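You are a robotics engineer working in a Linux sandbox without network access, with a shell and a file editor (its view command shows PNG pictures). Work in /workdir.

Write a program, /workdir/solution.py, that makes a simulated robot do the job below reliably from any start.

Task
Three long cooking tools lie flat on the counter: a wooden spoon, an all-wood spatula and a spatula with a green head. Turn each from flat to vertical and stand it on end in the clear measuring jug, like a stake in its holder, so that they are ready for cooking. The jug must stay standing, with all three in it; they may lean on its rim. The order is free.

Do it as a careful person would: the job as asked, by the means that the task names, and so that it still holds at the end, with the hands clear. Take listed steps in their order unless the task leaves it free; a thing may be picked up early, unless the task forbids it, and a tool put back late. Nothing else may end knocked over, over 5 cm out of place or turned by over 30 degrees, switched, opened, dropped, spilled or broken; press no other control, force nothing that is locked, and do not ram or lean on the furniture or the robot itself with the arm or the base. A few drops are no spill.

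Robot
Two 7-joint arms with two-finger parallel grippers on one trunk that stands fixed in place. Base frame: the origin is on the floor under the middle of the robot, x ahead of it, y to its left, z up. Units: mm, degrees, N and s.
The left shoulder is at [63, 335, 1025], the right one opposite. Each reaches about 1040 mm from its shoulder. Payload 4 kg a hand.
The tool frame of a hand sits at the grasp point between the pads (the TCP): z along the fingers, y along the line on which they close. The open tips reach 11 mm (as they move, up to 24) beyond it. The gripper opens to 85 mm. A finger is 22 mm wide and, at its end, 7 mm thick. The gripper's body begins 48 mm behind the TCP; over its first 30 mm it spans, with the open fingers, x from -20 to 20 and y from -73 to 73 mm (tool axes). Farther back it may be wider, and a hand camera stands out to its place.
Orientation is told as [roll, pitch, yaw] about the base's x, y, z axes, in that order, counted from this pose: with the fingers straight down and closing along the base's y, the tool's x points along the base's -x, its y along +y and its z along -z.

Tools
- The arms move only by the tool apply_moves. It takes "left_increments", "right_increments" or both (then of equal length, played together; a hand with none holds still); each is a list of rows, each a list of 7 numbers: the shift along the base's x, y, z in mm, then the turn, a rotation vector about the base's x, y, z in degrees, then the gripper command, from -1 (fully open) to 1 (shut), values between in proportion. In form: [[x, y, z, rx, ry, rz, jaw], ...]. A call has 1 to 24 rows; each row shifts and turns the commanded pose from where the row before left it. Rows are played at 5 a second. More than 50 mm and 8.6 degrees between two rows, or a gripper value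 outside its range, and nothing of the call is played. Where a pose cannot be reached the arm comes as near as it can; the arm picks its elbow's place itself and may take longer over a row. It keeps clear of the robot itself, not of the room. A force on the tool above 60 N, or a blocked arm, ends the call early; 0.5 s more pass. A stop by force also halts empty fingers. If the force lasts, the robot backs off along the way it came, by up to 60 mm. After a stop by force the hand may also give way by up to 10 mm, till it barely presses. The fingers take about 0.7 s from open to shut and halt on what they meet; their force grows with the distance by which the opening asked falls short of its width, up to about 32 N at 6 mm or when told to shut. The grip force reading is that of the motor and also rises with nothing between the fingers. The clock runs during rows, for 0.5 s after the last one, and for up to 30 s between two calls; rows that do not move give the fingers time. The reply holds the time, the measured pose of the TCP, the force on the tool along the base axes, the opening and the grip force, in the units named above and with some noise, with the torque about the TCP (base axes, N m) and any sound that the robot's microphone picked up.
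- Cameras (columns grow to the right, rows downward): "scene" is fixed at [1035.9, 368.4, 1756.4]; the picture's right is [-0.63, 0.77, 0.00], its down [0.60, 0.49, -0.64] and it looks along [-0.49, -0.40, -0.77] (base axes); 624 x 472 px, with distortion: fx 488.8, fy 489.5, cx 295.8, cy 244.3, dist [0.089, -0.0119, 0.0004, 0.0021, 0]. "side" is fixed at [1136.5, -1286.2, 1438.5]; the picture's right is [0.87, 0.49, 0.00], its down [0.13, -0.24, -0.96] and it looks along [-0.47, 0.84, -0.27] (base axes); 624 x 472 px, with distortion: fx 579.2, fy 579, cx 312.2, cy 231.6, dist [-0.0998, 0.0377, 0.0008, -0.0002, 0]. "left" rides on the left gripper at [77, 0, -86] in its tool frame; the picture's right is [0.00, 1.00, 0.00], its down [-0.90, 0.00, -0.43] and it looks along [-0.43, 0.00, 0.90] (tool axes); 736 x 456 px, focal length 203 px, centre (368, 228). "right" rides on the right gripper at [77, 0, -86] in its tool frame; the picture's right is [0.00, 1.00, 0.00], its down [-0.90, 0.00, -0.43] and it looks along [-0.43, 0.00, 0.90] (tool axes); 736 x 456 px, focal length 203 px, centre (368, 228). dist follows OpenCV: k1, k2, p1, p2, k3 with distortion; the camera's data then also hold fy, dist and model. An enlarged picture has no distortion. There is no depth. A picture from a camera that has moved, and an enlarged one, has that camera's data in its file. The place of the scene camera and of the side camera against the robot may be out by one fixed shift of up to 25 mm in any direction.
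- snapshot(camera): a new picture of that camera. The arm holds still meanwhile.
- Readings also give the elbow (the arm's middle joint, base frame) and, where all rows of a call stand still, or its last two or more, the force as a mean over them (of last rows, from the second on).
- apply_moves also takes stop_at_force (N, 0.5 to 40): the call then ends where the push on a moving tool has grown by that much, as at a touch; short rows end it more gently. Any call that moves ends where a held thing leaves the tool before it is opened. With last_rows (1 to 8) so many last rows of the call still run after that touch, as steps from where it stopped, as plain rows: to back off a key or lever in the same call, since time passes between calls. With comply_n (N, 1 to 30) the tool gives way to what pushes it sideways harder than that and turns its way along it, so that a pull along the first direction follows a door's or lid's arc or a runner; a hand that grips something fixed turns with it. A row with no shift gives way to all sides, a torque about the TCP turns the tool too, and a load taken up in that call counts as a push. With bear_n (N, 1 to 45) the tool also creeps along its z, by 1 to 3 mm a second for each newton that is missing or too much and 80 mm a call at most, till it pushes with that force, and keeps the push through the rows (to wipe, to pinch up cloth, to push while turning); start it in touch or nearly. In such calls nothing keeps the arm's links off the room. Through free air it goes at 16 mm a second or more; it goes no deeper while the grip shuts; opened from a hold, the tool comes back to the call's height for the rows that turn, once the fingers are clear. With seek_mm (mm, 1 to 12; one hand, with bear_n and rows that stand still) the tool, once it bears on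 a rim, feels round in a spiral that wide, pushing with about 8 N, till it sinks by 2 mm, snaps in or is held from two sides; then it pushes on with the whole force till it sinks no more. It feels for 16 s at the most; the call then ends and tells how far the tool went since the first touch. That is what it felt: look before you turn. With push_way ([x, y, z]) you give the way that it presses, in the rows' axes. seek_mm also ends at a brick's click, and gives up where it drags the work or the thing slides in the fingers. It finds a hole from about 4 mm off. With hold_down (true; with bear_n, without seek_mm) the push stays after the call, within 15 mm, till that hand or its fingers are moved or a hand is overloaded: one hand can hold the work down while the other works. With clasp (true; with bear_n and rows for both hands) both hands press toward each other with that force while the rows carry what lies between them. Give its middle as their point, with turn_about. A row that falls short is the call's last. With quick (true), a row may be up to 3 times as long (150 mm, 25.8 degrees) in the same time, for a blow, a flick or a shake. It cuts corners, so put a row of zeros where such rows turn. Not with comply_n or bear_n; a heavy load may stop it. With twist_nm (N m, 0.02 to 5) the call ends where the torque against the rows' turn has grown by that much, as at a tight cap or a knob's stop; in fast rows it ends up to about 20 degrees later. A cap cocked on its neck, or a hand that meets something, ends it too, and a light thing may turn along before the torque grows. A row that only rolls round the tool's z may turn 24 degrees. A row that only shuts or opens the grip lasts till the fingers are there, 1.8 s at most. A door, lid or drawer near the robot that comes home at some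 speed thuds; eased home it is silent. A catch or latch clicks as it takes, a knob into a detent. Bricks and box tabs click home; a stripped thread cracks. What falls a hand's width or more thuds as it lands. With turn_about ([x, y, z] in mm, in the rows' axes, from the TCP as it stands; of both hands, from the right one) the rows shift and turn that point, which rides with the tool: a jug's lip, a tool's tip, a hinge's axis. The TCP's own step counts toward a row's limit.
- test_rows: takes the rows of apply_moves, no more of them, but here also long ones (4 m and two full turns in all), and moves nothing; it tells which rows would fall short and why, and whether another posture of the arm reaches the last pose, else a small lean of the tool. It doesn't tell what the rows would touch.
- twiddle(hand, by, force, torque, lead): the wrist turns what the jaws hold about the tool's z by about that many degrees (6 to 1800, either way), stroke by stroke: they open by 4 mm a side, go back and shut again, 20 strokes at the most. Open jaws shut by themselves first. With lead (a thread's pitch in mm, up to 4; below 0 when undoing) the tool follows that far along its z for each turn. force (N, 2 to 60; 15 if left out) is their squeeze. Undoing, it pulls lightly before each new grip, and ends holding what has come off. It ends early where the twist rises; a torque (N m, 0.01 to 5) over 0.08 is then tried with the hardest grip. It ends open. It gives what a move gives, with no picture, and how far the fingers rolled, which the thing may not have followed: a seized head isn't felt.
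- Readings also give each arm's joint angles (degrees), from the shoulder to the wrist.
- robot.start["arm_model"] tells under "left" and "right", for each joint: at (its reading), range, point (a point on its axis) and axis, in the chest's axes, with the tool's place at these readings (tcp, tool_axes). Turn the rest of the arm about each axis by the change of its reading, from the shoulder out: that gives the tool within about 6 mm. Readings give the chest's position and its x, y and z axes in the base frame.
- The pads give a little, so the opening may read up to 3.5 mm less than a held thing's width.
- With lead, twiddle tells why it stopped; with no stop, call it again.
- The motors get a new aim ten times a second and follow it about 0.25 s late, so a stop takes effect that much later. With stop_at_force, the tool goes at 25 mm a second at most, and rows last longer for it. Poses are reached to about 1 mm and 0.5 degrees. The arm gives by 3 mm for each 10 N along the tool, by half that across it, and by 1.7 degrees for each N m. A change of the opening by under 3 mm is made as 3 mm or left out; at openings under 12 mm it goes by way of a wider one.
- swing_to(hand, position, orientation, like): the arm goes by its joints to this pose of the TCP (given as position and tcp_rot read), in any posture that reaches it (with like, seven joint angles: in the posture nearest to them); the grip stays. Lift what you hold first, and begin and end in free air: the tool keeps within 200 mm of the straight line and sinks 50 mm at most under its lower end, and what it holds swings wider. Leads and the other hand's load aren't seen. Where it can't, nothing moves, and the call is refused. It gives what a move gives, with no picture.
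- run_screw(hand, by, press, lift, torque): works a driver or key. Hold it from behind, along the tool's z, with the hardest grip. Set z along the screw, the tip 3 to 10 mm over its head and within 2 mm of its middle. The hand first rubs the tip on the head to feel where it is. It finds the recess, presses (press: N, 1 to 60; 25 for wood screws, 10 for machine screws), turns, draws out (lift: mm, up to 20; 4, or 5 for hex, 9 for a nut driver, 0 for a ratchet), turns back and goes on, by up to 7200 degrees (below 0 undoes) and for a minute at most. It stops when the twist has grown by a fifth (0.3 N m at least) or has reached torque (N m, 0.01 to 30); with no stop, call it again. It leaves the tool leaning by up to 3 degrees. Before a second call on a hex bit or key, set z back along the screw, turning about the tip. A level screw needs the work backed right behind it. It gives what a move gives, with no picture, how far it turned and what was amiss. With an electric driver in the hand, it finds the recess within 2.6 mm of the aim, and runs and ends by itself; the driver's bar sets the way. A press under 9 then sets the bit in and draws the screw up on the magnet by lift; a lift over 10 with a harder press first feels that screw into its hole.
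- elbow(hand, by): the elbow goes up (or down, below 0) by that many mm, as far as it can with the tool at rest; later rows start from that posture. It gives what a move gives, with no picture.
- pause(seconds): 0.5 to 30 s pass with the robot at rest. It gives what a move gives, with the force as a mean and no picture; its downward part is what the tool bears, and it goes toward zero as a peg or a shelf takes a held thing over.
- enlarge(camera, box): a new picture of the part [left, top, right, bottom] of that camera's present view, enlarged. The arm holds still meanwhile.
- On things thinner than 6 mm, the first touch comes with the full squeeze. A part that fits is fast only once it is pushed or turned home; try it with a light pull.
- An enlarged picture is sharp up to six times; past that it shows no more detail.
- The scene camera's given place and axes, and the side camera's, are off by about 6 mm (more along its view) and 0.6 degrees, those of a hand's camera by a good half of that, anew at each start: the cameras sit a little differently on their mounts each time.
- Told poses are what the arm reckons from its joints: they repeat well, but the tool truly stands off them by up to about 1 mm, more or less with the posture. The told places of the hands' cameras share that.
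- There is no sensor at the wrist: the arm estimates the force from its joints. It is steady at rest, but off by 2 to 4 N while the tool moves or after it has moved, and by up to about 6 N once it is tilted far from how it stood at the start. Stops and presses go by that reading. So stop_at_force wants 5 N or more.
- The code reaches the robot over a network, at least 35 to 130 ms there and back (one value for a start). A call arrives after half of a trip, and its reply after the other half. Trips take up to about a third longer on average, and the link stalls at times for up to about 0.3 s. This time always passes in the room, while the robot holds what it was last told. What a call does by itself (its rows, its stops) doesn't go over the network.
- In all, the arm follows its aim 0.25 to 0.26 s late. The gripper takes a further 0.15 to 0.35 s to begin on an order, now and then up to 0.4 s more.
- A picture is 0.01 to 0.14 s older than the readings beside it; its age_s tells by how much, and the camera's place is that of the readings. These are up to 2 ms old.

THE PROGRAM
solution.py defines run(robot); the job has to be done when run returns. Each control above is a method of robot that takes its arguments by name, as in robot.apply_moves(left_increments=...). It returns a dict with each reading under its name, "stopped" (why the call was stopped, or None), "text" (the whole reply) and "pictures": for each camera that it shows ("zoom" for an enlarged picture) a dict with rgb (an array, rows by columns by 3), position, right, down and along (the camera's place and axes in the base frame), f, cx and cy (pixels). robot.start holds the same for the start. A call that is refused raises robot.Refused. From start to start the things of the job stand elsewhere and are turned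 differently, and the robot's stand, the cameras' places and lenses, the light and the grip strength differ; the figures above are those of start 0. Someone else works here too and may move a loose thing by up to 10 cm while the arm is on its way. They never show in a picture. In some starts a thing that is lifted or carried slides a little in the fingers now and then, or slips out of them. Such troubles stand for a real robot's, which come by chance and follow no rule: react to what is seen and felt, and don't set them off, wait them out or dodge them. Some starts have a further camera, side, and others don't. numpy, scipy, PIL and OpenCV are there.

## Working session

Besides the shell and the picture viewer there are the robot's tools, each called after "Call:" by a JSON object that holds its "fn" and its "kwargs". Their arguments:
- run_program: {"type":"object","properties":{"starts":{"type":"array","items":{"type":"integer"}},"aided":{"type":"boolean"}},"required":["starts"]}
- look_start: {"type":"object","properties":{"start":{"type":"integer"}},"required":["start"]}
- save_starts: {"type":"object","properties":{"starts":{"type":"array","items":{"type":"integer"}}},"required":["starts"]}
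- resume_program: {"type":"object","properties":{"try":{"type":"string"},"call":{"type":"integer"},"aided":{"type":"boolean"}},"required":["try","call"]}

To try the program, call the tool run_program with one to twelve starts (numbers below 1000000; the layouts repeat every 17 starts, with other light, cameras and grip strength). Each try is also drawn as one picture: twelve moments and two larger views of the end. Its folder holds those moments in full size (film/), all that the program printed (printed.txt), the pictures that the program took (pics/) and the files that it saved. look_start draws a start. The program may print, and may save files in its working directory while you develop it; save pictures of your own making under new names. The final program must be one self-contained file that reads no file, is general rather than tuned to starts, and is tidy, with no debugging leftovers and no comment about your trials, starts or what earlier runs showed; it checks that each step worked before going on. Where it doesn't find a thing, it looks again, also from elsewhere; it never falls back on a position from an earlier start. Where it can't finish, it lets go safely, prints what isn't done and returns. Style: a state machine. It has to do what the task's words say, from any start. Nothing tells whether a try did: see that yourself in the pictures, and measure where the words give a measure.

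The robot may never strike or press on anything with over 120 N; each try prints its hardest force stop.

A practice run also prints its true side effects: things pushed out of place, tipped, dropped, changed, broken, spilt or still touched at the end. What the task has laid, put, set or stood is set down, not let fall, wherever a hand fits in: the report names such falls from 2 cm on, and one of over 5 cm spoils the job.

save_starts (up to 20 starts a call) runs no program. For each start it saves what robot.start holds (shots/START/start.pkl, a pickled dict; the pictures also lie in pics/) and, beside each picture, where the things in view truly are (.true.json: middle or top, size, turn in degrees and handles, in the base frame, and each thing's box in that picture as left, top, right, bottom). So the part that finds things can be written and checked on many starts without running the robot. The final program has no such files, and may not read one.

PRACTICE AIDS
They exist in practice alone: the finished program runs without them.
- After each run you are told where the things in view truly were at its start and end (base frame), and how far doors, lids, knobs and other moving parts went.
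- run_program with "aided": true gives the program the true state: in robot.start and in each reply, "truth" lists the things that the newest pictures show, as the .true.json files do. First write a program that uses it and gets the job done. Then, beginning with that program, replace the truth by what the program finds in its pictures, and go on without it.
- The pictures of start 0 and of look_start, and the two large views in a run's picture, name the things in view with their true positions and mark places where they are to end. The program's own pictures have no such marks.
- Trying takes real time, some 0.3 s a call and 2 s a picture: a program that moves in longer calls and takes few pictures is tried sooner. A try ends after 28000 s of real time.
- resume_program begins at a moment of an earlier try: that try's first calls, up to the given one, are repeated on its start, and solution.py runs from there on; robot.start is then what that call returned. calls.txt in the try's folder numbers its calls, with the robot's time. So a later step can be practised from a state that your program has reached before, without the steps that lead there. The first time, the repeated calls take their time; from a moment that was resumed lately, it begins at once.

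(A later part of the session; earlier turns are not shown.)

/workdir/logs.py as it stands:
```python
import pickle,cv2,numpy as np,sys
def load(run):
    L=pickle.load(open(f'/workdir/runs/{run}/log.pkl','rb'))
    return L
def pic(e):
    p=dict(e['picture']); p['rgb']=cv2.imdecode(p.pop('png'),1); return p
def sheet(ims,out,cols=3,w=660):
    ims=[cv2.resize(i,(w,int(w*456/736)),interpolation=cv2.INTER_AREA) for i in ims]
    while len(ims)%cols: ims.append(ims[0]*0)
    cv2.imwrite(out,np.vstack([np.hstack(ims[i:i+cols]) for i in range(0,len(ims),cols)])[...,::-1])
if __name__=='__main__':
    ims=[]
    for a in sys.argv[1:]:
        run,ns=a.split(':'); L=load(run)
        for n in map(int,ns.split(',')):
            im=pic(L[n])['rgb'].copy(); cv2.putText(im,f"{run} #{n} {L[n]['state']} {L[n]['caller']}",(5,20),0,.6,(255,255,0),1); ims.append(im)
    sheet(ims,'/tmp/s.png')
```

Call:
{"fn": "run_program", "kwargs": {"starts": [18,19,20,21,22,25,26,28,30,31,32,33], "aided": true}}

```text
start 18: the program ran to its end; ended at 263 s after 157 calls; force stops 0; side effects: none; picture: runs/009_start18/film.png
truly, at the start (base frame, mm): wooden spoon middle [628.0, -252.0, 923.0], turned 10.0 degrees; measuring jug top [615.0, 143.0, 919.0], turned 21.0 degrees; wooden spatula middle [612.0, -111.0, 921.0], turned 170.0 degrees; silicone spatula middle [587.0, 0.0, 921.0], turned 0.0 degrees; measuring jug middle [629.0, 148.0, 987.0], turned 21.0 degrees; oven knob middle [405.0, -665.0, 837.0], turned to 0.0 degrees (shut 0.0, open 270.0); front left burner knob middle [405.0, -515.0, 837.0], turned to 0.0 degrees (shut 0.0, open 180.0); burner grate middle [566.0, -568.0, 931.0], turned -9.0 degrees; rear left burner knob middle [405.0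, -435.0, 837.0], turned to 0.0 degrees (shut 0.0, open 180.0); front right burner knob middle [405.0, -865.0, 837.0], turned to 0.0 degrees (shut 0.0, open 180.0); burner grate middle [566.0, -892.0, 931.0], turned -14.0 degrees
truly, at the end (base frame, mm): wooden spoon middle [641.0, 98.0, 1065.0], turned 120.0 degrees; measuring jug top [616.0, 143.0, 919.0], turned 21.0 degrees; wooden spatula middle [639.0, 189.0, 1064.0], turned -120.0 degrees; silicone spatula middle [562.0, 128.0, 1049.0], turned 16.0 degrees; measuring jug middle [629.0, 148.0, 987.0], turned 21.0 degrees; oil pourer middle [824.0, -125.0, 1189.0], turned 12.0 degrees; oil pourer middle [835.0, -197.0, 1189.0], turned 12.0 degrees; olive oil bottle middle [824.0, -125.0, 1041.0], turned 12.0 degrees; canola oil bottle middle [835.0, -197.0, 1041.0], turned 12.0 degrees
truly, parts that move: oven knob turns from 0 (shut) to 270 (open) degrees: 0 at the start, 0 to 0 on the way, 0 at the end; front left burner knob turns from 0 (shut) to 180 (open) degrees: 0 at the start, 0 to 0 on the way, 0 at the end; rear left burner knob turns from 0 (shut) to 180 (open) degrees: 0 at the start, 0 to 0 on the way, 0 at the end; front right burner knob turns from 0 (shut) to 180 (open) degrees: 0 at the start, 0 to 0 on the way, 0 at the end; utensil drawer slides from 0 (shut) to 360 (open) mm: 0 at the start, 0 to 0 on the way, 0 at the end
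wooden spatula right a=-10 g=239 facing=60 lean=60 cost=2.6 
green spatula right a=20 g=240 facing=15 lean=-165 cost=0.3 
wooden spoon right a=20 g=258 facing=30 lean=-60 cost=1.4 
Setback in approach: the hand cannot get there
wooden spoon right a=10 g=254 facing=74 lean=-60 cost=2.3 
All three tools stand in the jug.
t 262.6

start 19: the program ran to its end; ended at 245 s after 145 calls; force stops 0; side effects: none; picture: runs/009_start19/film.png
truly, at the start (base frame, mm): wooden spoon middle [710.0, -200.0, 923.0], turned 0.0 degrees; measuring jug top [820.0, 160.0, 919.0], turned 0.0 degrees; wooden spatula middle [690.0, -116.0, 921.0], turned 176.0 degrees; silicone spatula middle [663.0, 127.0, 921.0], turned 76.0 degrees; oven knob middle [455.0, -615.0, 837.0], turned to 0.0 degrees (shut 0.0, open 270.0); front left burner knob middle [455.0, -465.0, 837.0], turned to 0.0 degrees (shut 0.0, open 180.0); burner grate middle [616.0, -518.0, 931.0], turned -9.0 degrees; rear left burner knob middle [455.0, -385.0, 837.0], turned to 0.0 degrees (shut 0.0, open 180.0); front right burner knob middle [455.0, -815.0, 837.0], turned to 0.0 degrees (shut 0.0, open 180.0)
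truly, at the end (base frame, mm): wooden spoon middle [820.0, 107.0, 1065.0], turned 87.0 degrees; measuring jug top [820.0, 160.0, 919.0], turned 0.0 degrees; wooden spatula middle [864.0, 185.0, 1062.0], turned -146.0 degrees; silicone spatula middle [763.0, 160.0, 1048.0], turned 0.0 degrees
truly, parts that move: oven knob turns from 0 (shut) to 270 (open) degrees: 0 at the start, 0 to 0 on the way, 0 at the end; front left burner knob turns from 0 (shut) to 180 (open) degrees: 0 at the start, 0 to 0 on the way, 0 at the end; rear left burner knob turns from 0 (shut) to 180 (open) degrees: 0 at the start, 0 to 0 on the way, 0 at the end; front right burner knob turns from 0 (shut) to 180 (open) degrees: 0 at the start, 0 to 0 on the way, 0 at the end; utensil drawer slides from 0 (shut) to 360 (open) mm: 0 at the start, 0 to 0 on the way, 0 at the end
wooden spatula right a=-20 g=235 facing=30 lean=30 cost=4.7 
green spatula left a=-0 g=232 facing=0 lean=180 cost=1.5 
wooden spoon right a=10 g=254 facing=44 lean=-90 cost=3.3 
All three tools stand in the jug.
t 244.8

start 20: the program ran to its end; ended at 246 s after 140 calls; force stops 0; side effects: none; picture: runs/009_start20/film.png
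truly, at the start (base frame, mm): wooden spoon middle [660.0, -161.0, 923.0], turned 0.0 degrees; measuring jug top [640.0, 281.0, 919.0], turned 99.0 degrees; wooden spatula middle [580.0, -44.0, 921.0], turned 167.0 degrees; silicone spatula middle [604.0, 74.0, 921.0], turned 8.0 degrees; measuring jug middle [638.0, 295.0, 987.0], turned 99.0 degrees; rear left burner knob middle [405.0, -335.0, 837.0], turned to 0.0 degrees (shut 0.0, open 180.0)
truly, at the end (base frame, mm): wooden spoon middle [668.0, 236.0, 1064.0], turned 127.0 degrees; measuring jug top [640.0, 281.0, 919.0], turned 99.0 degrees; wooden spatula middle [653.0, 331.0, 1063.0], turned -102.0 degrees; silicone spatula middle [597.0, 257.0, 1050.0], turned 32.0 degrees; measuring jug middle [638.0, 295.0, 987.0], turned 99.0 degrees; oil pourer middle [897.0, -66.0, 1189.0], turned 12.0 degrees; oil pourer middle [908.0, -138.0, 1189.0], turned 12.0 degrees
truly, parts that move: rear left burner knob turns from 0 (shut) to 180 (open) degrees: 0 at the start, 0 to 0 on the way, 0 at the end; utensil drawer slides from 0 (shut) to 360 (open) mm: 0 at the start, 0 to 0 on the way, 0 at the end; front left burner knob turns from 0 (shut) to 180 (open) degrees: 0 at the start, 0 to 0 on the way, 0 at the end; oven knob turns from 0 (shut) to 270 (open) degrees: 0 at the start, 0 to 0 on the way, 0 at the end
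wooden spatula right a=-10 g=239 facing=75 lean=75 cost=1.2 
green spatula left a=20 g=240 facing=30 lean=-150 cost=0.8 
wooden spoon right a=30 g=262 facing=30 lean=-60 cost=1.9 
All three tools stand in the jug.
t 245.4

start 21: the program ran to its end; ended at 226 s after 133 calls; force stops 0; side effects: none; picture: runs/009_start21/film.png
truly, at the start (base frame, mm): wooden spoon middle [825.0, -139.0, 923.0], turned -3.0 degrees; measuring jug top [786.0, 214.0, 919.0], turned -4.0 degrees; wooden spatula middle [804.0, -60.0, 921.0], turned 0.0 degrees; silicone spatula middle [725.0, 88.0, 921.0], turned 2.0 degrees; measuring jug middle [801.0, 213.0, 987.0], turned -4.0 degrees
truly, at the end (base frame, mm): wooden spoon middle [749.0, 251.0, 1064.0], turned -47.0 degrees; measuring jug top [786.0, 214.0, 919.0], turned -4.0 degrees; wooden spatula middle [760.0, 169.0, 1066.0], turned 63.0 degrees; silicone spatula middle [833.0, 228.0, 1049.0], turned -166.0 degrees; measuring jug middle [801.0, 213.0, 987.0], turned -4.0 degrees
truly, parts that move: utensil drawer slides from 0 (shut) to 360 (open) mm: 0 at the start, 0 to 0 on the way, 0 at the end; rear left burner knob turns from 0 (shut) to 180 (open) degrees: 0 at the start, 0 to 0 on the way, 0 at the end; front left burner knob turns from 0 (shut) to 180 (open) degrees: 0 at the start, 0 to 0 on the way, 0 at the end
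green spatula left a=20 g=240 facing=15 lean=15 cost=0.1 
wooden spatula right a=20 g=251 facing=60 lean=-120 cost=0.3 
wooden spoon right a=10 g=254 facing=45 lean=135 cost=1.0 
All three tools stand in the jug.
t 225.2

start 22: the program ran to its end; ended at 200 s after 118 calls; force stops 0; side effects: wooden spoon is still touched; picture: runs/009_start22/film.png
truly, at the start (base frame, mm): wooden spoon middle [692.0, -170.0, 923.0], turned 0.0 degrees; measuring jug top [640.0, 233.0, 919.0], turned 30.0 degrees; wooden spatula middle [692.0, -60.0, 921.0], turned 0.0 degrees; silicone spatula middle [709.0, 27.0, 921.0], turned 4.0 degrees; measuring jug middle [653.0, 240.0, 987.0], turned 30.0 degrees; rear left burner knob middle [505.0, -385.0, 837.0], turned to 0.0 degrees (shut 0.0, open 180.0); front left burner knob middle [505.0, -465.0, 837.0], turned to 0.0 degrees (shut 0.0, open 180.0)
truly, at the end (base frame, mm): wooden spoon middle [733.0, 130.0, 1239.0], turned 17.0 degrees; measuring jug top [640.0, 233.0, 919.0], turned 30.0 degrees; wooden spatula middle [614.0, 188.0, 1066.0], turned 60.0 degrees; silicone spatula middle [687.0, 246.0, 1049.0], turned -165.0 degrees; oil pourer middle [929.0, -75.0, 1189.0], turned 12.0 degrees; measuring jug middle [652.0, 240.0, 987.0], turned 30.0 degrees; oil pourer middle [940.0, -147.0, 1189.0], turned 12.0 degrees; paper towel roll middle [996.0, 81.0, 1068.0], turned 0.0 degrees; olive oil bottle middle [929.0, -75.0, 1041.0], turned 12.0 degrees
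truly, parts that move: rear left burner knob turns from 0 (shut) to 180 (open) degrees: 0 at the start, 0 to 0 on the way, 0 at the end; front left burner knob turns from 0 (shut) to 180 (open) degrees: 0 at the start, 0 to 0 on the way, 0 at the end; utensil drawer slides from 0 (shut) to 360 (open) mm: 0 at the start, 0 to 0 on the way, 0 at the end
green spatula left a=20 g=240 facing=15 lean=15 cost=0.1 
wooden spatula right a=10 g=247 facing=60 lean=-120 cost=0.2 
wooden spoon right a=30 g=262 facing=45 lean=135 cost=1.1 
Setback in aim: no way into the jug with this hold
Setback in lay_down: the hand cannot get there
Setback in lay_down: the hand cannot get there
Setback in lay_down: the hand cannot get there
Setback in lay_down: the hand cannot get there
Setback in lay_down: the hand cannot get there
Setback in lay_down: the hand cannot get there
Setback in lay_down: the hand cannot get there
Setback in lay_down: the hand cannot get there
Not standing in the jug: wooden spoon
t 200.2

start 25: the program ran to its end; ended at 612 s after 316 calls; force stops 0; side effects: none; picture: runs/009_start25/film.png
truly, at the start (base frame, mm): wooden spoon middle [685.0, -170.0, 923.0], turned 0.0 degrees; measuring jug top [795.0, 190.0, 919.0], turned 0.0 degrees; wooden spatula middle [685.0, -60.0, 921.0], turned 0.0 degrees; silicone spatula middle [658.0, 190.0, 921.0], turned -98.0 degrees; oven knob middle [455.0, -615.0, 837.0], turned to 0.0 degrees (shut 0.0, open 270.0); front left burner knob middle [455.0, -465.0, 837.0], turned to 0.0 degrees (shut 0.0, open 180.0); burner grate middle [616.0, -518.0, 931.0], turned -9.0 degrees; rear left burner knob middle [455.0, -385.0, 837.0], turned to 0.0 degrees (shut 0.0, open 180.0); front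 right burner knob middle [455.0, -815.0, 837.0], turned to 0.0 degrees (shut 0.0, open 180.0); measuring jug middle [810.0, 190.0, 987.0], turned 0.0 degrees
truly, at the end (base frame, mm): wooden spoon middle [766.0, 144.0, 1065.0], turned 60.0 degrees; measuring jug top [792.0, 189.0, 919.0], turned 2.0 degrees; wooden spatula middle [763.0, 218.0, 1045.0], turned -40.0 degrees; silicone spatula middle [741.0, 174.0, 1050.0], turned 19.0 degrees; measuring jug middle [806.0, 190.0, 987.0], turned 2.0 degrees
truly, parts that move: oven knob turns from 0 (shut) to 270 (open) degrees: 0 at the start, 0 to 0 on the way, 0 at the end; front left burner knob turns from 0 (shut) to 180 (open) degrees: 0 at the start, 0 to 0 on the way, 0 at the end; rear left burner knob turns from 0 (shut) to 180 (open) degrees: 0 at the start, 0 to 0 on the way, 0 at the end; front right burner knob turns from 0 (shut) to 180 (open) degrees: 0 at the start, 0 to 0 on the way, 0 at the end; utensil drawer slides from 0 (shut) to 360 (open) mm: 0 at the start, 0 to 0 on the way, 0 at the end
green spatula left a=20 g=240 facing=0 lean=0 cost=1.5 
wooden spatula left a=20 g=251 facing=-30 lean=-30 cost=3.1 
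Setback in carry: the tool slipped out of the fingers
wooden spatula left a=20 g=251 facing=-30 lean=-30 cost=4.5 
Setback in aim: no free way for the arm
wooden spatula left a=20 g=251 facing=-30 lean=-30 cost=5.1 
wooden spoon right a=30 g=262 facing=14 lean=-120 cost=13.1 
Setback in carry: the tool slipped out of the fingers
wooden spoon left a=30 g=262 facing=14 lean=-120 cost=12.5 
Setback in grasp: the fingers shut to 0 mm, which is no handle
wooden spoon right a=20 g=258 facing=14 lean=-120 cost=13.3 
Setback in grasp: the fingers shut to 0 mm, which is no handle
wooden spoon left a=20 g=258 facing=14 lean=-120 cost=13.7 
Setback in grasp: the fingers shut to 0 mm, which is no handle
wooden spoon right a=10 g=254 facing=14 lean=-120 cost=14.0 
Setback in grasp: the fingers shut to 0 mm, which is no handle
wooden spoon left a=10 g=254 facing=14 lean=-120 cost=14.9 
All three tools stand in the jug.
t 611.9

start 26: the program ran to its end; ended at 302 s after 175 calls; force stops 0; side effects: none; picture: runs/009_start26/film.png
truly, at the start (base frame, mm): wooden spoon middle [753.0, -120.0, 923.0], turned 0.0 degrees; measuring jug top [741.0, 289.0, 919.0], turned 51.0 degrees; wooden spatula middle [714.0, -27.0, 921.0], turned 175.0 degrees; silicone spatula middle [753.0, 100.0, 921.0], turned 0.0 degrees; oven knob middle [455.0, -565.0, 837.0], turned to 0.0 degrees (shut 0.0, open 270.0); front left burner knob middle [455.0, -415.0, 837.0], turned to 0.0 degrees (shut 0.0, open 180.0); burner grate middle [616.0, -468.0, 931.0], turned -9.0 degrees; rear left burner knob middle [455.0, -335.0, 837.0], turned to 0.0 degrees (shut 0.0, open 180.0); front right burner knob middle [455.0, -765.0, 837.0], turned to 0.0 degrees (shut 0.0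, open 180.0); measuring jug middle [750.0, 300.0, 987.0], turned 51.0 degrees; burner grate middle [616.0, -792.0, 931.0], turned -14.0 degrees; rear right burner knob middle [455.0, -845.0, 837.0], turned to 0.0 degrees (shut 0.0, open 180.0)
truly, at the end (base frame, mm): wooden spoon middle [753.0, 239.0, 1065.0], turned 105.0 degrees; measuring jug top [741.0, 288.0, 919.0], turned 52.0 degrees; wooden spatula middle [691.0, 275.0, 1066.0], turned 15.0 degrees; silicone spatula middle [784.0, 314.0, 1049.0], turned -148.0 degrees; measuring jug middle [750.0, 300.0, 987.0], turned 52.0 degrees
truly, parts that move: oven knob turns from 0 (shut) to 270 (open) degrees: 0 at the start, 0 to 0 on the way, 0 at the end; front left burner knob turns from 0 (shut) to 180 (open) degrees: 0 at the start, 0 to 0 on the way, 0 at the end; rear left burner knob turns from 0 (shut) to 180 (open) degrees: 0 at the start, 0 to 0 on the way, 0 at the end; front right burner knob turns from 0 (shut) to 180 (open) degrees: 0 at the start, 0 to 0 on the way, 0 at the end; rear right burner knob turns from 0 (shut) to 180 (open) degrees: 0 at the start, 0 to 0 on the way, 0 at the end; utensil drawer slides from 0 (shut) to 360 (open) mm: 0 at the start, 0 to 0 on the way, 0 at the end
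green spatula left a=20 g=240 facing=30 lean=30 cost=0.1 
wooden spoon right a=10 g=254 facing=15 lean=-75 cost=0.9 
wooden spatula left a=-20 g=137 facing=-180 lean=-95 cost=3.0 TURN
wooden spatula right a=20 g=251 facing=15 lean=-165 cost=4.0 
All three tools stand in the jug.
t 301.9

start 28: the program ran to its end; ended at 217 s after 135 calls; force stops 0; side effects: none; picture: runs/009_start28/film.png
truly, at the start (base frame, mm): wooden spoon middle [760.0, -205.0, 923.0], turned 0.0 degrees; measuring jug top [870.0, 155.0, 919.0], turned 0.0 degrees; wooden spatula middle [760.0, -95.0, 921.0], turned 0.0 degrees; silicone spatula middle [690.0, 120.0, 921.0], turned -83.0 degrees; rear left burner knob middle [505.0, -385.0, 837.0], turned to 0.0 degrees (shut 0.0, open 180.0)
truly, at the end (base frame, mm): wooden spoon middle [823.0, 181.0, 1065.0], turned -28.0 degrees; measuring jug top [870.0, 155.0, 919.0], turned 0.0 degrees; wooden spatula middle [833.0, 118.0, 1066.0], turned 46.0 degrees; silicone spatula middle [920.0, 154.0, 1050.0], turned 179.0 degrees
truly, parts that move: rear left burner knob turns from 0 (shut) to 180 (open) degrees: 0 at the start, 0 to 0 on the way, 0 at the end; utensil drawer slides from 0 (shut) to 360 (open) mm: 0 at the start, 0 to 0 on the way, 0 at the end; front left burner knob turns from 0 (shut) to 180 (open) degrees: 0 at the start, 0 to 0 on the way, 0 at the end; oven knob turns from 0 (shut) to 270 (open) degrees: 0 at the start, 0 to 0 on the way, 0 at the end
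green spatula left a=10 g=219 facing=0 lean=0 cost=2.0 
wooden spatula right a=20 g=251 facing=45 lean=-135 cost=0.3 
wooden spoon right a=10 g=254 facing=30 lean=120 cost=2.0 
All three tools stand in the jug.
t 217.1

start 30: the program ran to its end; ended at 291 s after 170 calls; force stops 0; side effects: none; picture: runs/009_start30/film.png
truly, at the start (base frame, mm): wooden spoon middle [789.0, -208.0, 923.0], turned -3.0 degrees; measuring jug top [795.0, 196.0, 919.0], turned 177.0 degrees; wooden spatula middle [760.0, -91.0, 921.0], turned 0.0 degrees; silicone spatula middle [738.0, 34.0, 921.0], turned 176.0 degrees; rear left burner knob middle [505.0, -385.0, 837.0], turned to 0.0 degrees (shut 0.0, open 180.0)
truly, at the end (base frame, mm): wooden spoon middle [818.0, 150.0, 1065.0], turned 123.0 degrees; measuring jug top [794.0, 196.0, 919.0], turned 176.0 degrees; wooden spatula middle [745.0, 208.0, 1066.0], turned -19.0 degrees; silicone spatula middle [771.0, 152.0, 1050.0], turned 61.0 degrees; measuring jug middle [780.0, 197.0, 987.0], turned 176.0 degrees
truly, parts that move: rear left burner knob turns from 0 (shut) to 180 (open) degrees: 0 at the start, 0 to 0 on the way, 0 at the end; utensil drawer slides from 0 (shut) to 360 (open) mm: 0 at the start, 0 to 0 on the way, 0 at the end; front left burner knob turns from 0 (shut) to 180 (open) degrees: 0 at the start, 0 to 0 on the way, 0 at the end
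wooden spatula left a=20 g=251 facing=0 lean=0 cost=1.1 
wooden spoon right a=10 g=254 facing=59 lean=-75 cost=0.8 
green spatula left a=-28 g=149 facing=-180 lean=-94 cost=2.4 TURN
green spatula right a=20 g=240 facing=60 lean=-120 cost=17.7 
All three tools stand in the jug.
t 290.6

start 31: the program ran to its end; ended at 221 s after 131 calls; force stops 0; side effects: none; picture: runs/009_start31/film.png
truly, at the start (base frame, mm): wooden spoon middle [746.0, -252.0, 923.0], turned -2.0 degrees; measuring jug top [817.0, 44.0, 919.0], turned 96.0 degrees; wooden spatula middle [710.0, -156.0, 921.0], turned 0.0 degrees; silicone spatula middle [616.0, 80.0, 921.0], turned 42.0 degrees; rear left burner knob middle [455.0, -435.0, 837.0], turned to 0.0 degrees (shut 0.0, open 180.0)
truly, at the end (base frame, mm): wooden spoon middle [844.0, -1.0, 1065.0], turned 125.0 degrees; measuring jug top [817.0, 45.0, 919.0], turned 96.0 degrees; wooden spatula middle [850.0, 84.0, 1064.0], turned -127.0 degrees; silicone spatula middle [770.0, 39.0, 1046.0], turned 27.0 degrees
truly, parts that move: rear left burner knob turns from 0 (shut) to 180 (open) degrees: 0 at the start, 0 to 0 on the way, 0 at the end; utensil drawer slides from 0 (shut) to 360 (open) mm: 0 at the start, 0 to 0 on the way, 0 at the end; front left burner knob turns from 0 (shut) to 180 (open) degrees: 0 at the start, 0 to 0 on the way, 0 at the end
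green spatula left a=10 g=236 facing=0 lean=0 cost=0.3 
wooden spatula right a=-0 g=243 facing=45 lean=45 cost=15.8 
wooden spoon right a=20 g=258 facing=30 lean=-60 cost=2.3 
All three tools stand in the jug.
t 221.2

start 32: the program ran to its end; ended at 318 s after 189 calls; force stops 0; side effects: none; picture: runs/009_start32/film.png
truly, at the start (base frame, mm): wooden spoon middle [644.0, -260.0, 923.0], turned -173.0 degrees; measuring jug top [721.0, 149.0, 919.0], turned -4.0 degrees; wooden spatula middle [673.0, -136.0, 921.0], turned -179.0 degrees; silicone spatula middle [642.0, 1.0, 921.0], turned -161.0 degrees; measuring jug middle [736.0, 148.0, 987.0], turned -4.0 degrees; rear left burner knob middle [455.0, -435.0, 837.0], turned to 0.0 degrees (shut 0.0, open 180.0); front left burner knob middle [455.0, -515.0, 837.0], turned to 0.0 degrees (shut 0.0, open 180.0)
truly, at the end (base frame, mm): wooden spoon middle [695.0, 194.0, 1065.0], turned -63.0 degrees; measuring jug top [721.0, 149.0, 919.0], turned -4.0 degrees; wooden spatula middle [698.0, 103.0, 1065.0], turned 66.0 degrees; silicone spatula middle [769.0, 162.0, 1049.0], turned -164.0 degrees; measuring jug middle [735.0, 148.0, 987.0], turned -4.0 degrees; oil pourer middle [891.0, -125.0, 1189.0], turned 12.0 degrees; oil pourer middle [902.0, -197.0, 1189.0], turned 12.0 degrees
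truly, parts that move: rear left burner knob turns from 0 (shut) to 180 (open) degrees: 0 at the start, 0 to 0 on the way, 0 at the end; front left burner knob turns from 0 (shut) to 180 (open) degrees: 0 at the start, 0 to 0 on the way, 0 at the end; utensil drawer slides from 0 (shut) to 360 (open) mm: 0 at the start, 0 to 0 on the way, 0 at the end
green spatula right a=-10 g=121 facing=-180 lean=109 cost=1.7 TURN
green spatula left a=20 g=240 facing=15 lean=15 cost=0.5 
wooden spatula right a=-10 g=216 facing=60 lean=-120 cost=4.6 
wooden spoon right a=-10 g=246 facing=30 lean=120 cost=2.0 
All three tools stand in the jug.
t 318.1

start 33: the program ran to its end; ended at 349 s after 204 calls; force stops 0; side effects: none; picture: runs/009_start33/film.png
truly, at the start (base frame, mm): wooden spoon middle [703.0, -228.0, 923.0], turned 9.0 degrees; measuring jug top [769.0, 98.0, 919.0], turned 107.0 degrees; wooden spatula middle [652.0, -106.0, 921.0], turned -176.0 degrees; silicone spatula middle [576.0, 114.0, 921.0], turned -69.0 degrees; rear left burner knob middle [455.0, -435.0, 837.0], turned to 0.0 degrees (shut 0.0, open 180.0)
truly, at the end (base frame, mm): wooden spoon middle [723.0, 123.0, 1065.0], turned -32.0 degrees; measuring jug top [769.0, 98.0, 919.0], turned 107.0 degrees; wooden spatula middle [754.0, 48.0, 1066.0], turned 80.0 degrees; silicone spatula middle [817.0, 86.0, 1050.0], turned 165.0 degrees; measuring jug middle [765.0, 112.0, 987.0], turned 107.0 degrees; oil pourer middle [905.0, -125.0, 1189.0], turned 12.0 degrees
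truly, parts that move: rear left burner knob turns from 0 (shut) to 180 (open) degrees: 0 at the start, 0 to 0 on the way, 0 at the end; utensil drawer slides from 0 (shut) to 360 (open) mm: 0 at the start, 0 to 0 on the way, 0 at the end; front left burner knob turns from 0 (shut) to 180 (open) degrees: 0 at the start, 0 to 0 on the way, 0 at the end
green spatula left a=20 g=240 facing=-15 lean=-15 cost=0.1 
wooden spatula right a=-10 g=216 facing=30 lean=-150 cost=3.7 
Setback in grasp: the hand fell short of its goal
wooden spoon right a=20 g=258 facing=15 lean=105 cost=1.3 
wooden spatula left a=-28 g=134 facing=-180 lean=-87 cost=1.5 TURN
wooden spatula right a=20 g=251 facing=75 lean=-105 cost=7.1 
All three tools stand in the jug.
t 348.3
```

```bash
cd /workdir; for s in 18 19 20 21 22 25 26 28 30 31 32 33; do echo == $s; grep -A2 "^AIM" runs/009_start$s/trace.txt | grep held | cut -c1-150; done
```

```text
== 18
   held wooden spatula a -6.5 was -9.8 tip [-241.   -0.   -9.] was [-240.    0.  -19.] c [-94.  -0.   8.] h [-33.   0.  17.]
   held green spatula a 25.1 was 19.8 tip [-211.   -0.  117.] was [-218.   -0.  101.] c [-90.  -1.  61.] h [-46.   0.  41.]
   held wooden spoon a 9.8 was 10.2 tip [-250.   -0.   62.] was [-246.   -0.   66.] c [-103.   -0.   37.] h [-44.  -0.  28.]
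== 19
   held wooden spatula a -17.1 was -19.8 tip [-231.    0.  -52.] was [-228.   -0.  -61.] c [-89.   1.  -8.] h [-31.   0.  12.]
   held green spatula a -0.5 was 0.1 tip [-233.    0.   17.] was [-232.    0.   19.] c [-100.    0.   18.] h [-51.   0.  18.]
   held wooden spoon a 10.1 was 9.8 tip [-246.   -0.   63.] was [-247.    0.   63.] c [-98.  -0.  37.] h [-41.  -0.  28.]
== 20
   held wooden spatula a -8.0 was -9.9 tip [-241.    0.  -15.] was [-240.   -0.  -20.] c [-94.   0.   6.] h [-33.   0.  17.]
   held green spatula a 21.8 was 20.0 tip [-216.    0.  106.] was [-217.   -0.  102.] c [-92.   0.  56.] h [-47.   0.  39.]
   held wooden spoon a 32.2 was 30.2 tip [-215.    0.  154.] was [-216.    0.  151.] c [-88.   0.  75.] h [-36.   0.  46.]
== 21
   held green spatula a 21.7 was 20.1 tip [-217.    0.  105.] was [-218.   -0.  103.] c [-93.   0.  56.] h [-47.   1.  39.]
   held wooden spatula a 22.7 was 19.9 tip [-225.   -0.  113.] was [-228.   -0.  106.] c [-88.  -1.  56.] h [-30.   0.  35.]
   held wooden spoon a 10.6 was 10.0 tip [-245.   -0.   65.] was [-245.   -0.   64.] c [-98.  -1.  37.] h [-39.  -1.  28.]
== 22
   held green spatula a 21.9 was 20.1 tip [-216.   -0.  106.] was [-218.   -0.  101.] c [-92.  -1.  56.] h [-47.  -0.  39.]
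   held wooden spatula a 12.2 was 10.2 tip [-237.   -0.   70.] was [-239.    0.   64.] c [-92.  -1.  39.] h [-31.  -0.  27.]
   held wooden spoon a 57.5 was 30.1 tip [-137.    0.  234.] was [-216.    0.  150.] c [-56.   1. 107.] h [-21.   1.  60.]
== 25
   held green spatula a 28.8 was 19.9 tip [-206.   -0.  132.] was [-218.    0.  101.] c [-89.  -0.  68.] h [-46.  -0.  45.]
   held wooden spatula a 30.5 was 20.1 tip [-212.    0.  144.] was [-228.    0.  107.] c [-84.   0.  68.] h [-30.  -0.  40.]
   held wooden spatula a 25.9 was 20.2 tip [-221.   -0.  126.] was [-228.   -0.  108.] c [-87.  -1.  61.] h [-31.  -1.  38.]
   held wooden spoon a 16.1 was 10.3 tip [-243.    0.   89.] was [-246.   -0.   65.] c [-99.   0.  48.] h [-41.   0.  33.]
== 26
   held green spatula a 21.7 was 20.2 tip [-217.   -0.  105.] was [-218.    0.  103.] c [-93.  -0.  56.] h [-48.   0.  39.]
   held wooden spoon a 10.1 was 10.0 tip [-247.   -0.   63.] was [-246.   -0.   64.] c [-100.   -0.   37.] h [-42.  -1.  28.]
   held wooden spatula a 29.7 was 19.9 tip [-213.    0.  140.] was [-228.   -0.  106.] c [-84.   0.  67.] h [-29.   0.  39.]
== 28
   held green spatula a 11.3 was 10.0 tip [-212.    0.   61.] was [-212.   -0.   58.] c [-81.   1.  35.] h [-33.   1.  26.]
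   held wooden spatula a 24.9 was 20.1 tip [-221.    0.  122.] was [-227.    0.  106.] c [-86.   0.  59.] h [-30.   0.  36.]
   held wooden spoon a 12.9 was 10.0 tip [-244.   -0.   75.] was [-246.    0.   65.] c [-99.  -1.  42.] h [-40.  -0.  30.]
== 30
   held wooden spatula a 22.8 was 20.0 tip [-225.   -0.  114.] was [-228.   -0.  106.] c [-88.  -1.  56.] h [-31.  -0.  35.]
   held wooden spoon a 10.0 was 9.9 tip [-245.   -0.   62.] was [-245.   -0.   63.] c [-97.  -1.  36.] h [-38.  -0.  28.]
   held green spatula a 21.5 was 19.9 tip [-215.    0.  104.] was [-218.    0.  100.] c [-92.   1.  55.] h [-46.   1.  38.]
== 31
   held green spatula a 22.2 was 9.9 tip [-218.   -0.  108.] was [-228.   -0.   60.] c [-95.  -1.  58.] h [-49.  -1.  41.]
   held wooden spatula a 0.5 was -0.0 tip [-243.   -0.   21.] was [-244.   -0.   19.] c [-95.  -0.  20.] h [-34.  -0.  20.]
   held wooden spoon a 22.6 was 20.1 tip [-232.    0.  116.] was [-235.    0.  109.] c [-94.   0.  58.] h [-38.  -1.  38.]
== 32
   held green spatula a 21.6 was 20.0 tip [-217.    0.  105.] was [-218.    0.  102.] c [-93.   0.  56.] h [-47.  -0.  39.]
   held wooden spatula a -8.4 was -9.7 tip [-217.    0.  -13.] was [-217.   -0.  -16.] c [-70.   1.   9.] h [-10.   1.  19.]
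   held wooden spoon a -9.5 was -10.0 tip [-246.   -0.  -22.] was [-246.   -0.  -22.] c [-98.  -1.   3.] h [-40.  -0.  14.]
== 33
   held green spatula a 21.3 was 20.4 tip [-218.   -0.  104.] was [-218.    0.  102.] c [-94.  -1.  56.] h [-48.  -1.  38.]
   held wooden spoon a 23.6 was 20.0 tip [-233.   -0.  121.] was [-234.    0.  110.] c [-96.  -1.  61.] h [-40.   0.  39.]
   held wooden spatula a 23.4 was 19.9 tip [-226.   -0.  117.] was [-228.    0.  107.] c [-89.  -1.  58.] h [-32.  -0.  36.]
```

```bash
cd /workdir; python - <<'E'
from logs import *
np.set_printoptions(precision=0,suppress=True,linewidth=170)
for s in (25,30,31):
    print('==',s); last=None
    for n,e in enumerate(load(f'009_start{s}')):
        t=e['truth']; row=[]
        for k in ('silicone spatula','wooden spatula','wooden spoon'):
            c=np.array(t[k]['centre']); h=np.array(t[k]['handles'][0]); u=(h-c)/np.linalg.norm(h-c); J=np.array(t['measuring jug_top']['top'])
            if k in e['fresh'] and u[2]>.5 and c[2]<1200: row.append(f"{k[:9]} foot {(c-u*t[k]['size'][0]/2-J)} lean {np.degrees(np.arccos(u[2])):.0f} to {np.degrees(np.arctan2(u[1],u[0])):.0f}")
        if row and row!=last and e['state'] in('insert','release'): print(n,e['state'],*row)
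        last=row
E
grep -B12 -m1 "SETBACK" runs/009_start33/trace.txt | cut -c1-160
```

```text
== 25
9 insert silicone  foot [-25.  -7.  96.] lean 10 to -166
11 release silicone  foot [-24.  -5.   1.] lean 13 to -163
32 insert silicone  foot [-24.  -5.   1.] lean 13 to -163 wooden sp foot [-18.  20.  95.] lean 9 to 135
34 release silicone  foot [-24.  -7.   1.] lean 12 to -163 wooden sp foot [ 32. -22.   1.] lean 33 to 140
68 insert silicone  foot [-24.  -7.   1.] lean 12 to -163 wooden sp foot [ 32. -22.   1.] lean 33 to 140 wooden sp foot [-13. -12.  96.] lean 14 to -111
70 release silicone  foot [-24.  -7.   1.] lean 12 to -163 wooden sp foot [ 32. -22.   1.] lean 33 to 140 wooden sp foot [-11. -15.   0.] lean 13 to -117
== 30
9 insert wooden sp foot [-27.   4.  95.] lean 9 to -174
11 release wooden sp foot [-30.   0.   0.] lean 8 to 180
20 insert wooden sp foot [-30.   0.   0.] lean 8 to 180 wooden sp foot [  4. -14.  97.] lean 14 to -74
22 release wooden sp foot [-27.   0.   0.] lean 9 to 180 wooden sp foot [  1. -17.   1.] lean 14 to -69
36 insert silicone  foot [-13. -25.  95.] lean 10 to -120 wooden sp foot [-27.   0.   0.] lean 9 to 180 wooden sp foot [  1. -19.   1.] lean 13 to -60
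38 release silicone  foot [-12. -22.   0.] lean 11 to -117 wooden sp foot [-32.   7.  -0.] lean 7 to 164 wooden sp foot [  1. -18.   1.] lean 14 to -51
== 31
9 insert silicone  foot [-27.   0.  96.] lean 9 to 180
10 insert silicone  foot [-30.   0.  95.] lean 8 to 180
11 release silicone  foot [-28.   1.   1.] lean 9 to 180
20 insert silicone  foot [-28.   1.   1.] lean 9 to 180 wooden sp foot [14. 17. 95.] lean 11 to 42
22 release silicone  foot [-13.  11.  -0.] lean 17 to -155 wooden sp foot [11. 13.  0.] lean 13 to 51
23 release silicone  foot [-9. 11.  0.] lean 18 to -157 wooden sp foot [14. 12.  0.] lean 13 to 54
24 release silicone  foot [-13.  11.  -0.] lean 17 to -155 wooden sp foot [14. 12.  0.] lean 13 to 54
31 insert silicone  foot [-9. 13.  1.] lean 18 to -153 wooden sp foot [14. 12.  0.] lean 13 to 54 wooden sp foot [  1. -15.  98.] lean 15 to -50
33 release silicone  foot [-9. 13.  1.] lean 18 to -153 wooden sp foot [14. 12.  0.] lean 13 to 54 wooden sp foot [  2. -16.   2.] lean 15 to -50
      apply_moves right 105.9 [719. -95. 961.] [ 21.  53.  -0.  40.   3.  78. -17.] off 1 F [-0.7, 0.4, 0.6] w 33.4  
      apply_moves right 108.3 [719. -94. 952.] [ 21.  53.  -0.  41.   3.  76. -17.] off 15 F [-0.8, 0.7, 0.6] w 33.4 stopped in row 9 (right hand): the force on
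      apply_moves right 109.2 [719. -94. 953.] [ 21.  53.  -0.  41.   3.  76. -17.] off 1 F [-0.5, 0.6, -0.4] w 33.4  
      apply_moves right 110.2 [ 721. -109.  981.] [ 19.  52.  -0.  38.   3.  81. -16.] off 2 F [0.1, 0.2, -0.2] w 33.1  
      apply_moves right 111.6 [ 720. -108.  961.] [ 19.  52.  -0.  41.   3.  77. -16.] off 1 F [0.0, 0.8, 2.0] w 33.1  
      apply_moves right 114.8 [ 721. -108.  944.] [ 19.  52.  -0.  44.   3.  74. -16.] off 15 F [0.0, 0.2, 2.3] w 33.1 stopped in row 13 (right hand): the force
      apply_moves right 115.5 [ 720. -108.  946.] [ 20.  52.  -0.  44.   3.  74. -16.] off 1 F [-0.3, 0.0, -0.2] w 33.4  
      pic 15 {'camera': 'right', 'box': [227, 41, 480, 456]}
      apply_moves right 117.1 [ 720. -108. 1035.] [ 20.  53.   0.  26.   3.  92. -15.] off 4 F [0.4, 0.5, -1.6] w 33.4  
GRASP 117.1
      pic 16 {'camera': 'right', 'box': [252, 0, 412, 365]}
      apply_moves right 119.2 [ 748.  -93. 1013.] [ 20.  66.   1.   2.   2. 102. -16.] off 4 F [-1.0, 0.5, 0.7] w 33.4  
  SETBACK the hand fell short of its goal
```

```bash
cd /workdir; python - <<'E'
from logs import *
L=load('009_start25')
last=None
for n,e in enumerate(L):
    t=e['truth']['wooden spoon']; r=(t['centre'],t['yaw'],t['tilt'],t['foot_top_z'])
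    if r!=last and n>34: print(n,e['state'],r)
    last=r
E
grep -B7 -m1 "no handle" runs/009_start25/trace.txt | cut -c1-160;  grep -B3 "slipped" runs/009_start25/trace.txt | cut -c1-160; python logs.py 009_start25:34,35,39,40,42,43
```

```text
39 survey ([601.0, 9.0, 923.0], -16.0, 13, [909.0, 936.0])
44 survey ([601.0, 6.0, 923.0], -17.0, 13, [909.0, 936.0])
49 survey ([601.0, 5.0, 923.0], -17.0, 13, [909.0, 936.0])
54 survey ([601.0, 4.0, 923.0], -19.0, 13, [909.0, 936.0])
59 survey ([597.0, -5.0, 923.0], -24.0, 0, [914.0, 931.0])
64 aim ([700.0, 16.0, 1229.0], 48.0, 106, [1082.0, 1377.0])
65 aim ([700.0, 17.0, 1229.0], 48.0, 106, [1082.0, 1377.0])
66 insert ([766.0, 145.0, 1230.0], 62.0, 101, [1080.0, 1380.0])
68 insert ([766.0, 144.0, 1160.0], 61.0, 100, [1010.0, 1310.0])
70 release ([766.0, 144.0, 1065.0], 60.0, 101, [915.0, 1215.0])
      apply_moves left 333.5 [492.  39. 989.] [ 37.  16.  -5. 107.  28.  32. 134.] off 2 F [-1.7, -0.2, -1.4] w 33.3  
      apply_moves left 334.9 [493.  39. 969.] [ 38.  18.  -4. 109.  30.  29. 131.] off 1 F [-0.5, -0.7, 0.2] w 33.3  
      apply_moves left 338.4 [492.  39. 939.] [ 40.  20.  -2. 112.  34.  23. 126.] off 15 F [-1.2, -0.5, -2.2] w 33.3  
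      apply_moves left 339.3 [492.  40. 950.] [ 38.  19.  -3. 111.  32.  26. 128.] off 1 F [0.1, -1.4, -1.9] w 33.3  
      pic 43 {'camera': 'left', 'box': [151, 119, 573, 337]}
      apply_moves left 340.7 [493.  40. 950.] [ 38.  19.  -3. 111.  32.  26. 128.] off 1 F [-0.1, -1.5, -0.2] w 0.0  
      apply_moves left 342.1 [492.  40. 950.] [ 38.  19.  -3. 111.  32.  26. 128.] off 1 F [0.3, -1.1, -1.2] w 40.0  
  SETBACK the fingers shut to 0 mm, which is no handle
      apply_moves left 105.0 [583. -60. 943.] [ 43.  41.  -1.  69.  17.  57. 129.] off 1 F [-0.6, 0.5, -3.0] w 12.5  
CARRY 105.0
      apply_moves left 106.2 [ 583.  -60. 1000.] [ 42.  39.  -2.  62.  16.  65. 131.] off 7 F [-1.3, 1.3, -3.1] w 0.0 stopped in row 5 (left hand): the held thi
  SETBACK the tool slipped out of the fingers
--
CARRY 287.7
      apply_moves right 289.7 [ 572. -170. 1032.] [ 16.  15. -10. 100.  24.  40. 140.] off 6 F [-0.8, -0.1, -1.1] w 12.5  
      swing_to right 292.6 [ 522.   18. 1076.] [ 27.  16. -17.  92.  16.  41.  98.] off 8.0 F [-0.2, -1.2, -0.1] w 0.0 stopped (right hand): the held thing left
  SETBACK the tool slipped out of the fingers
```

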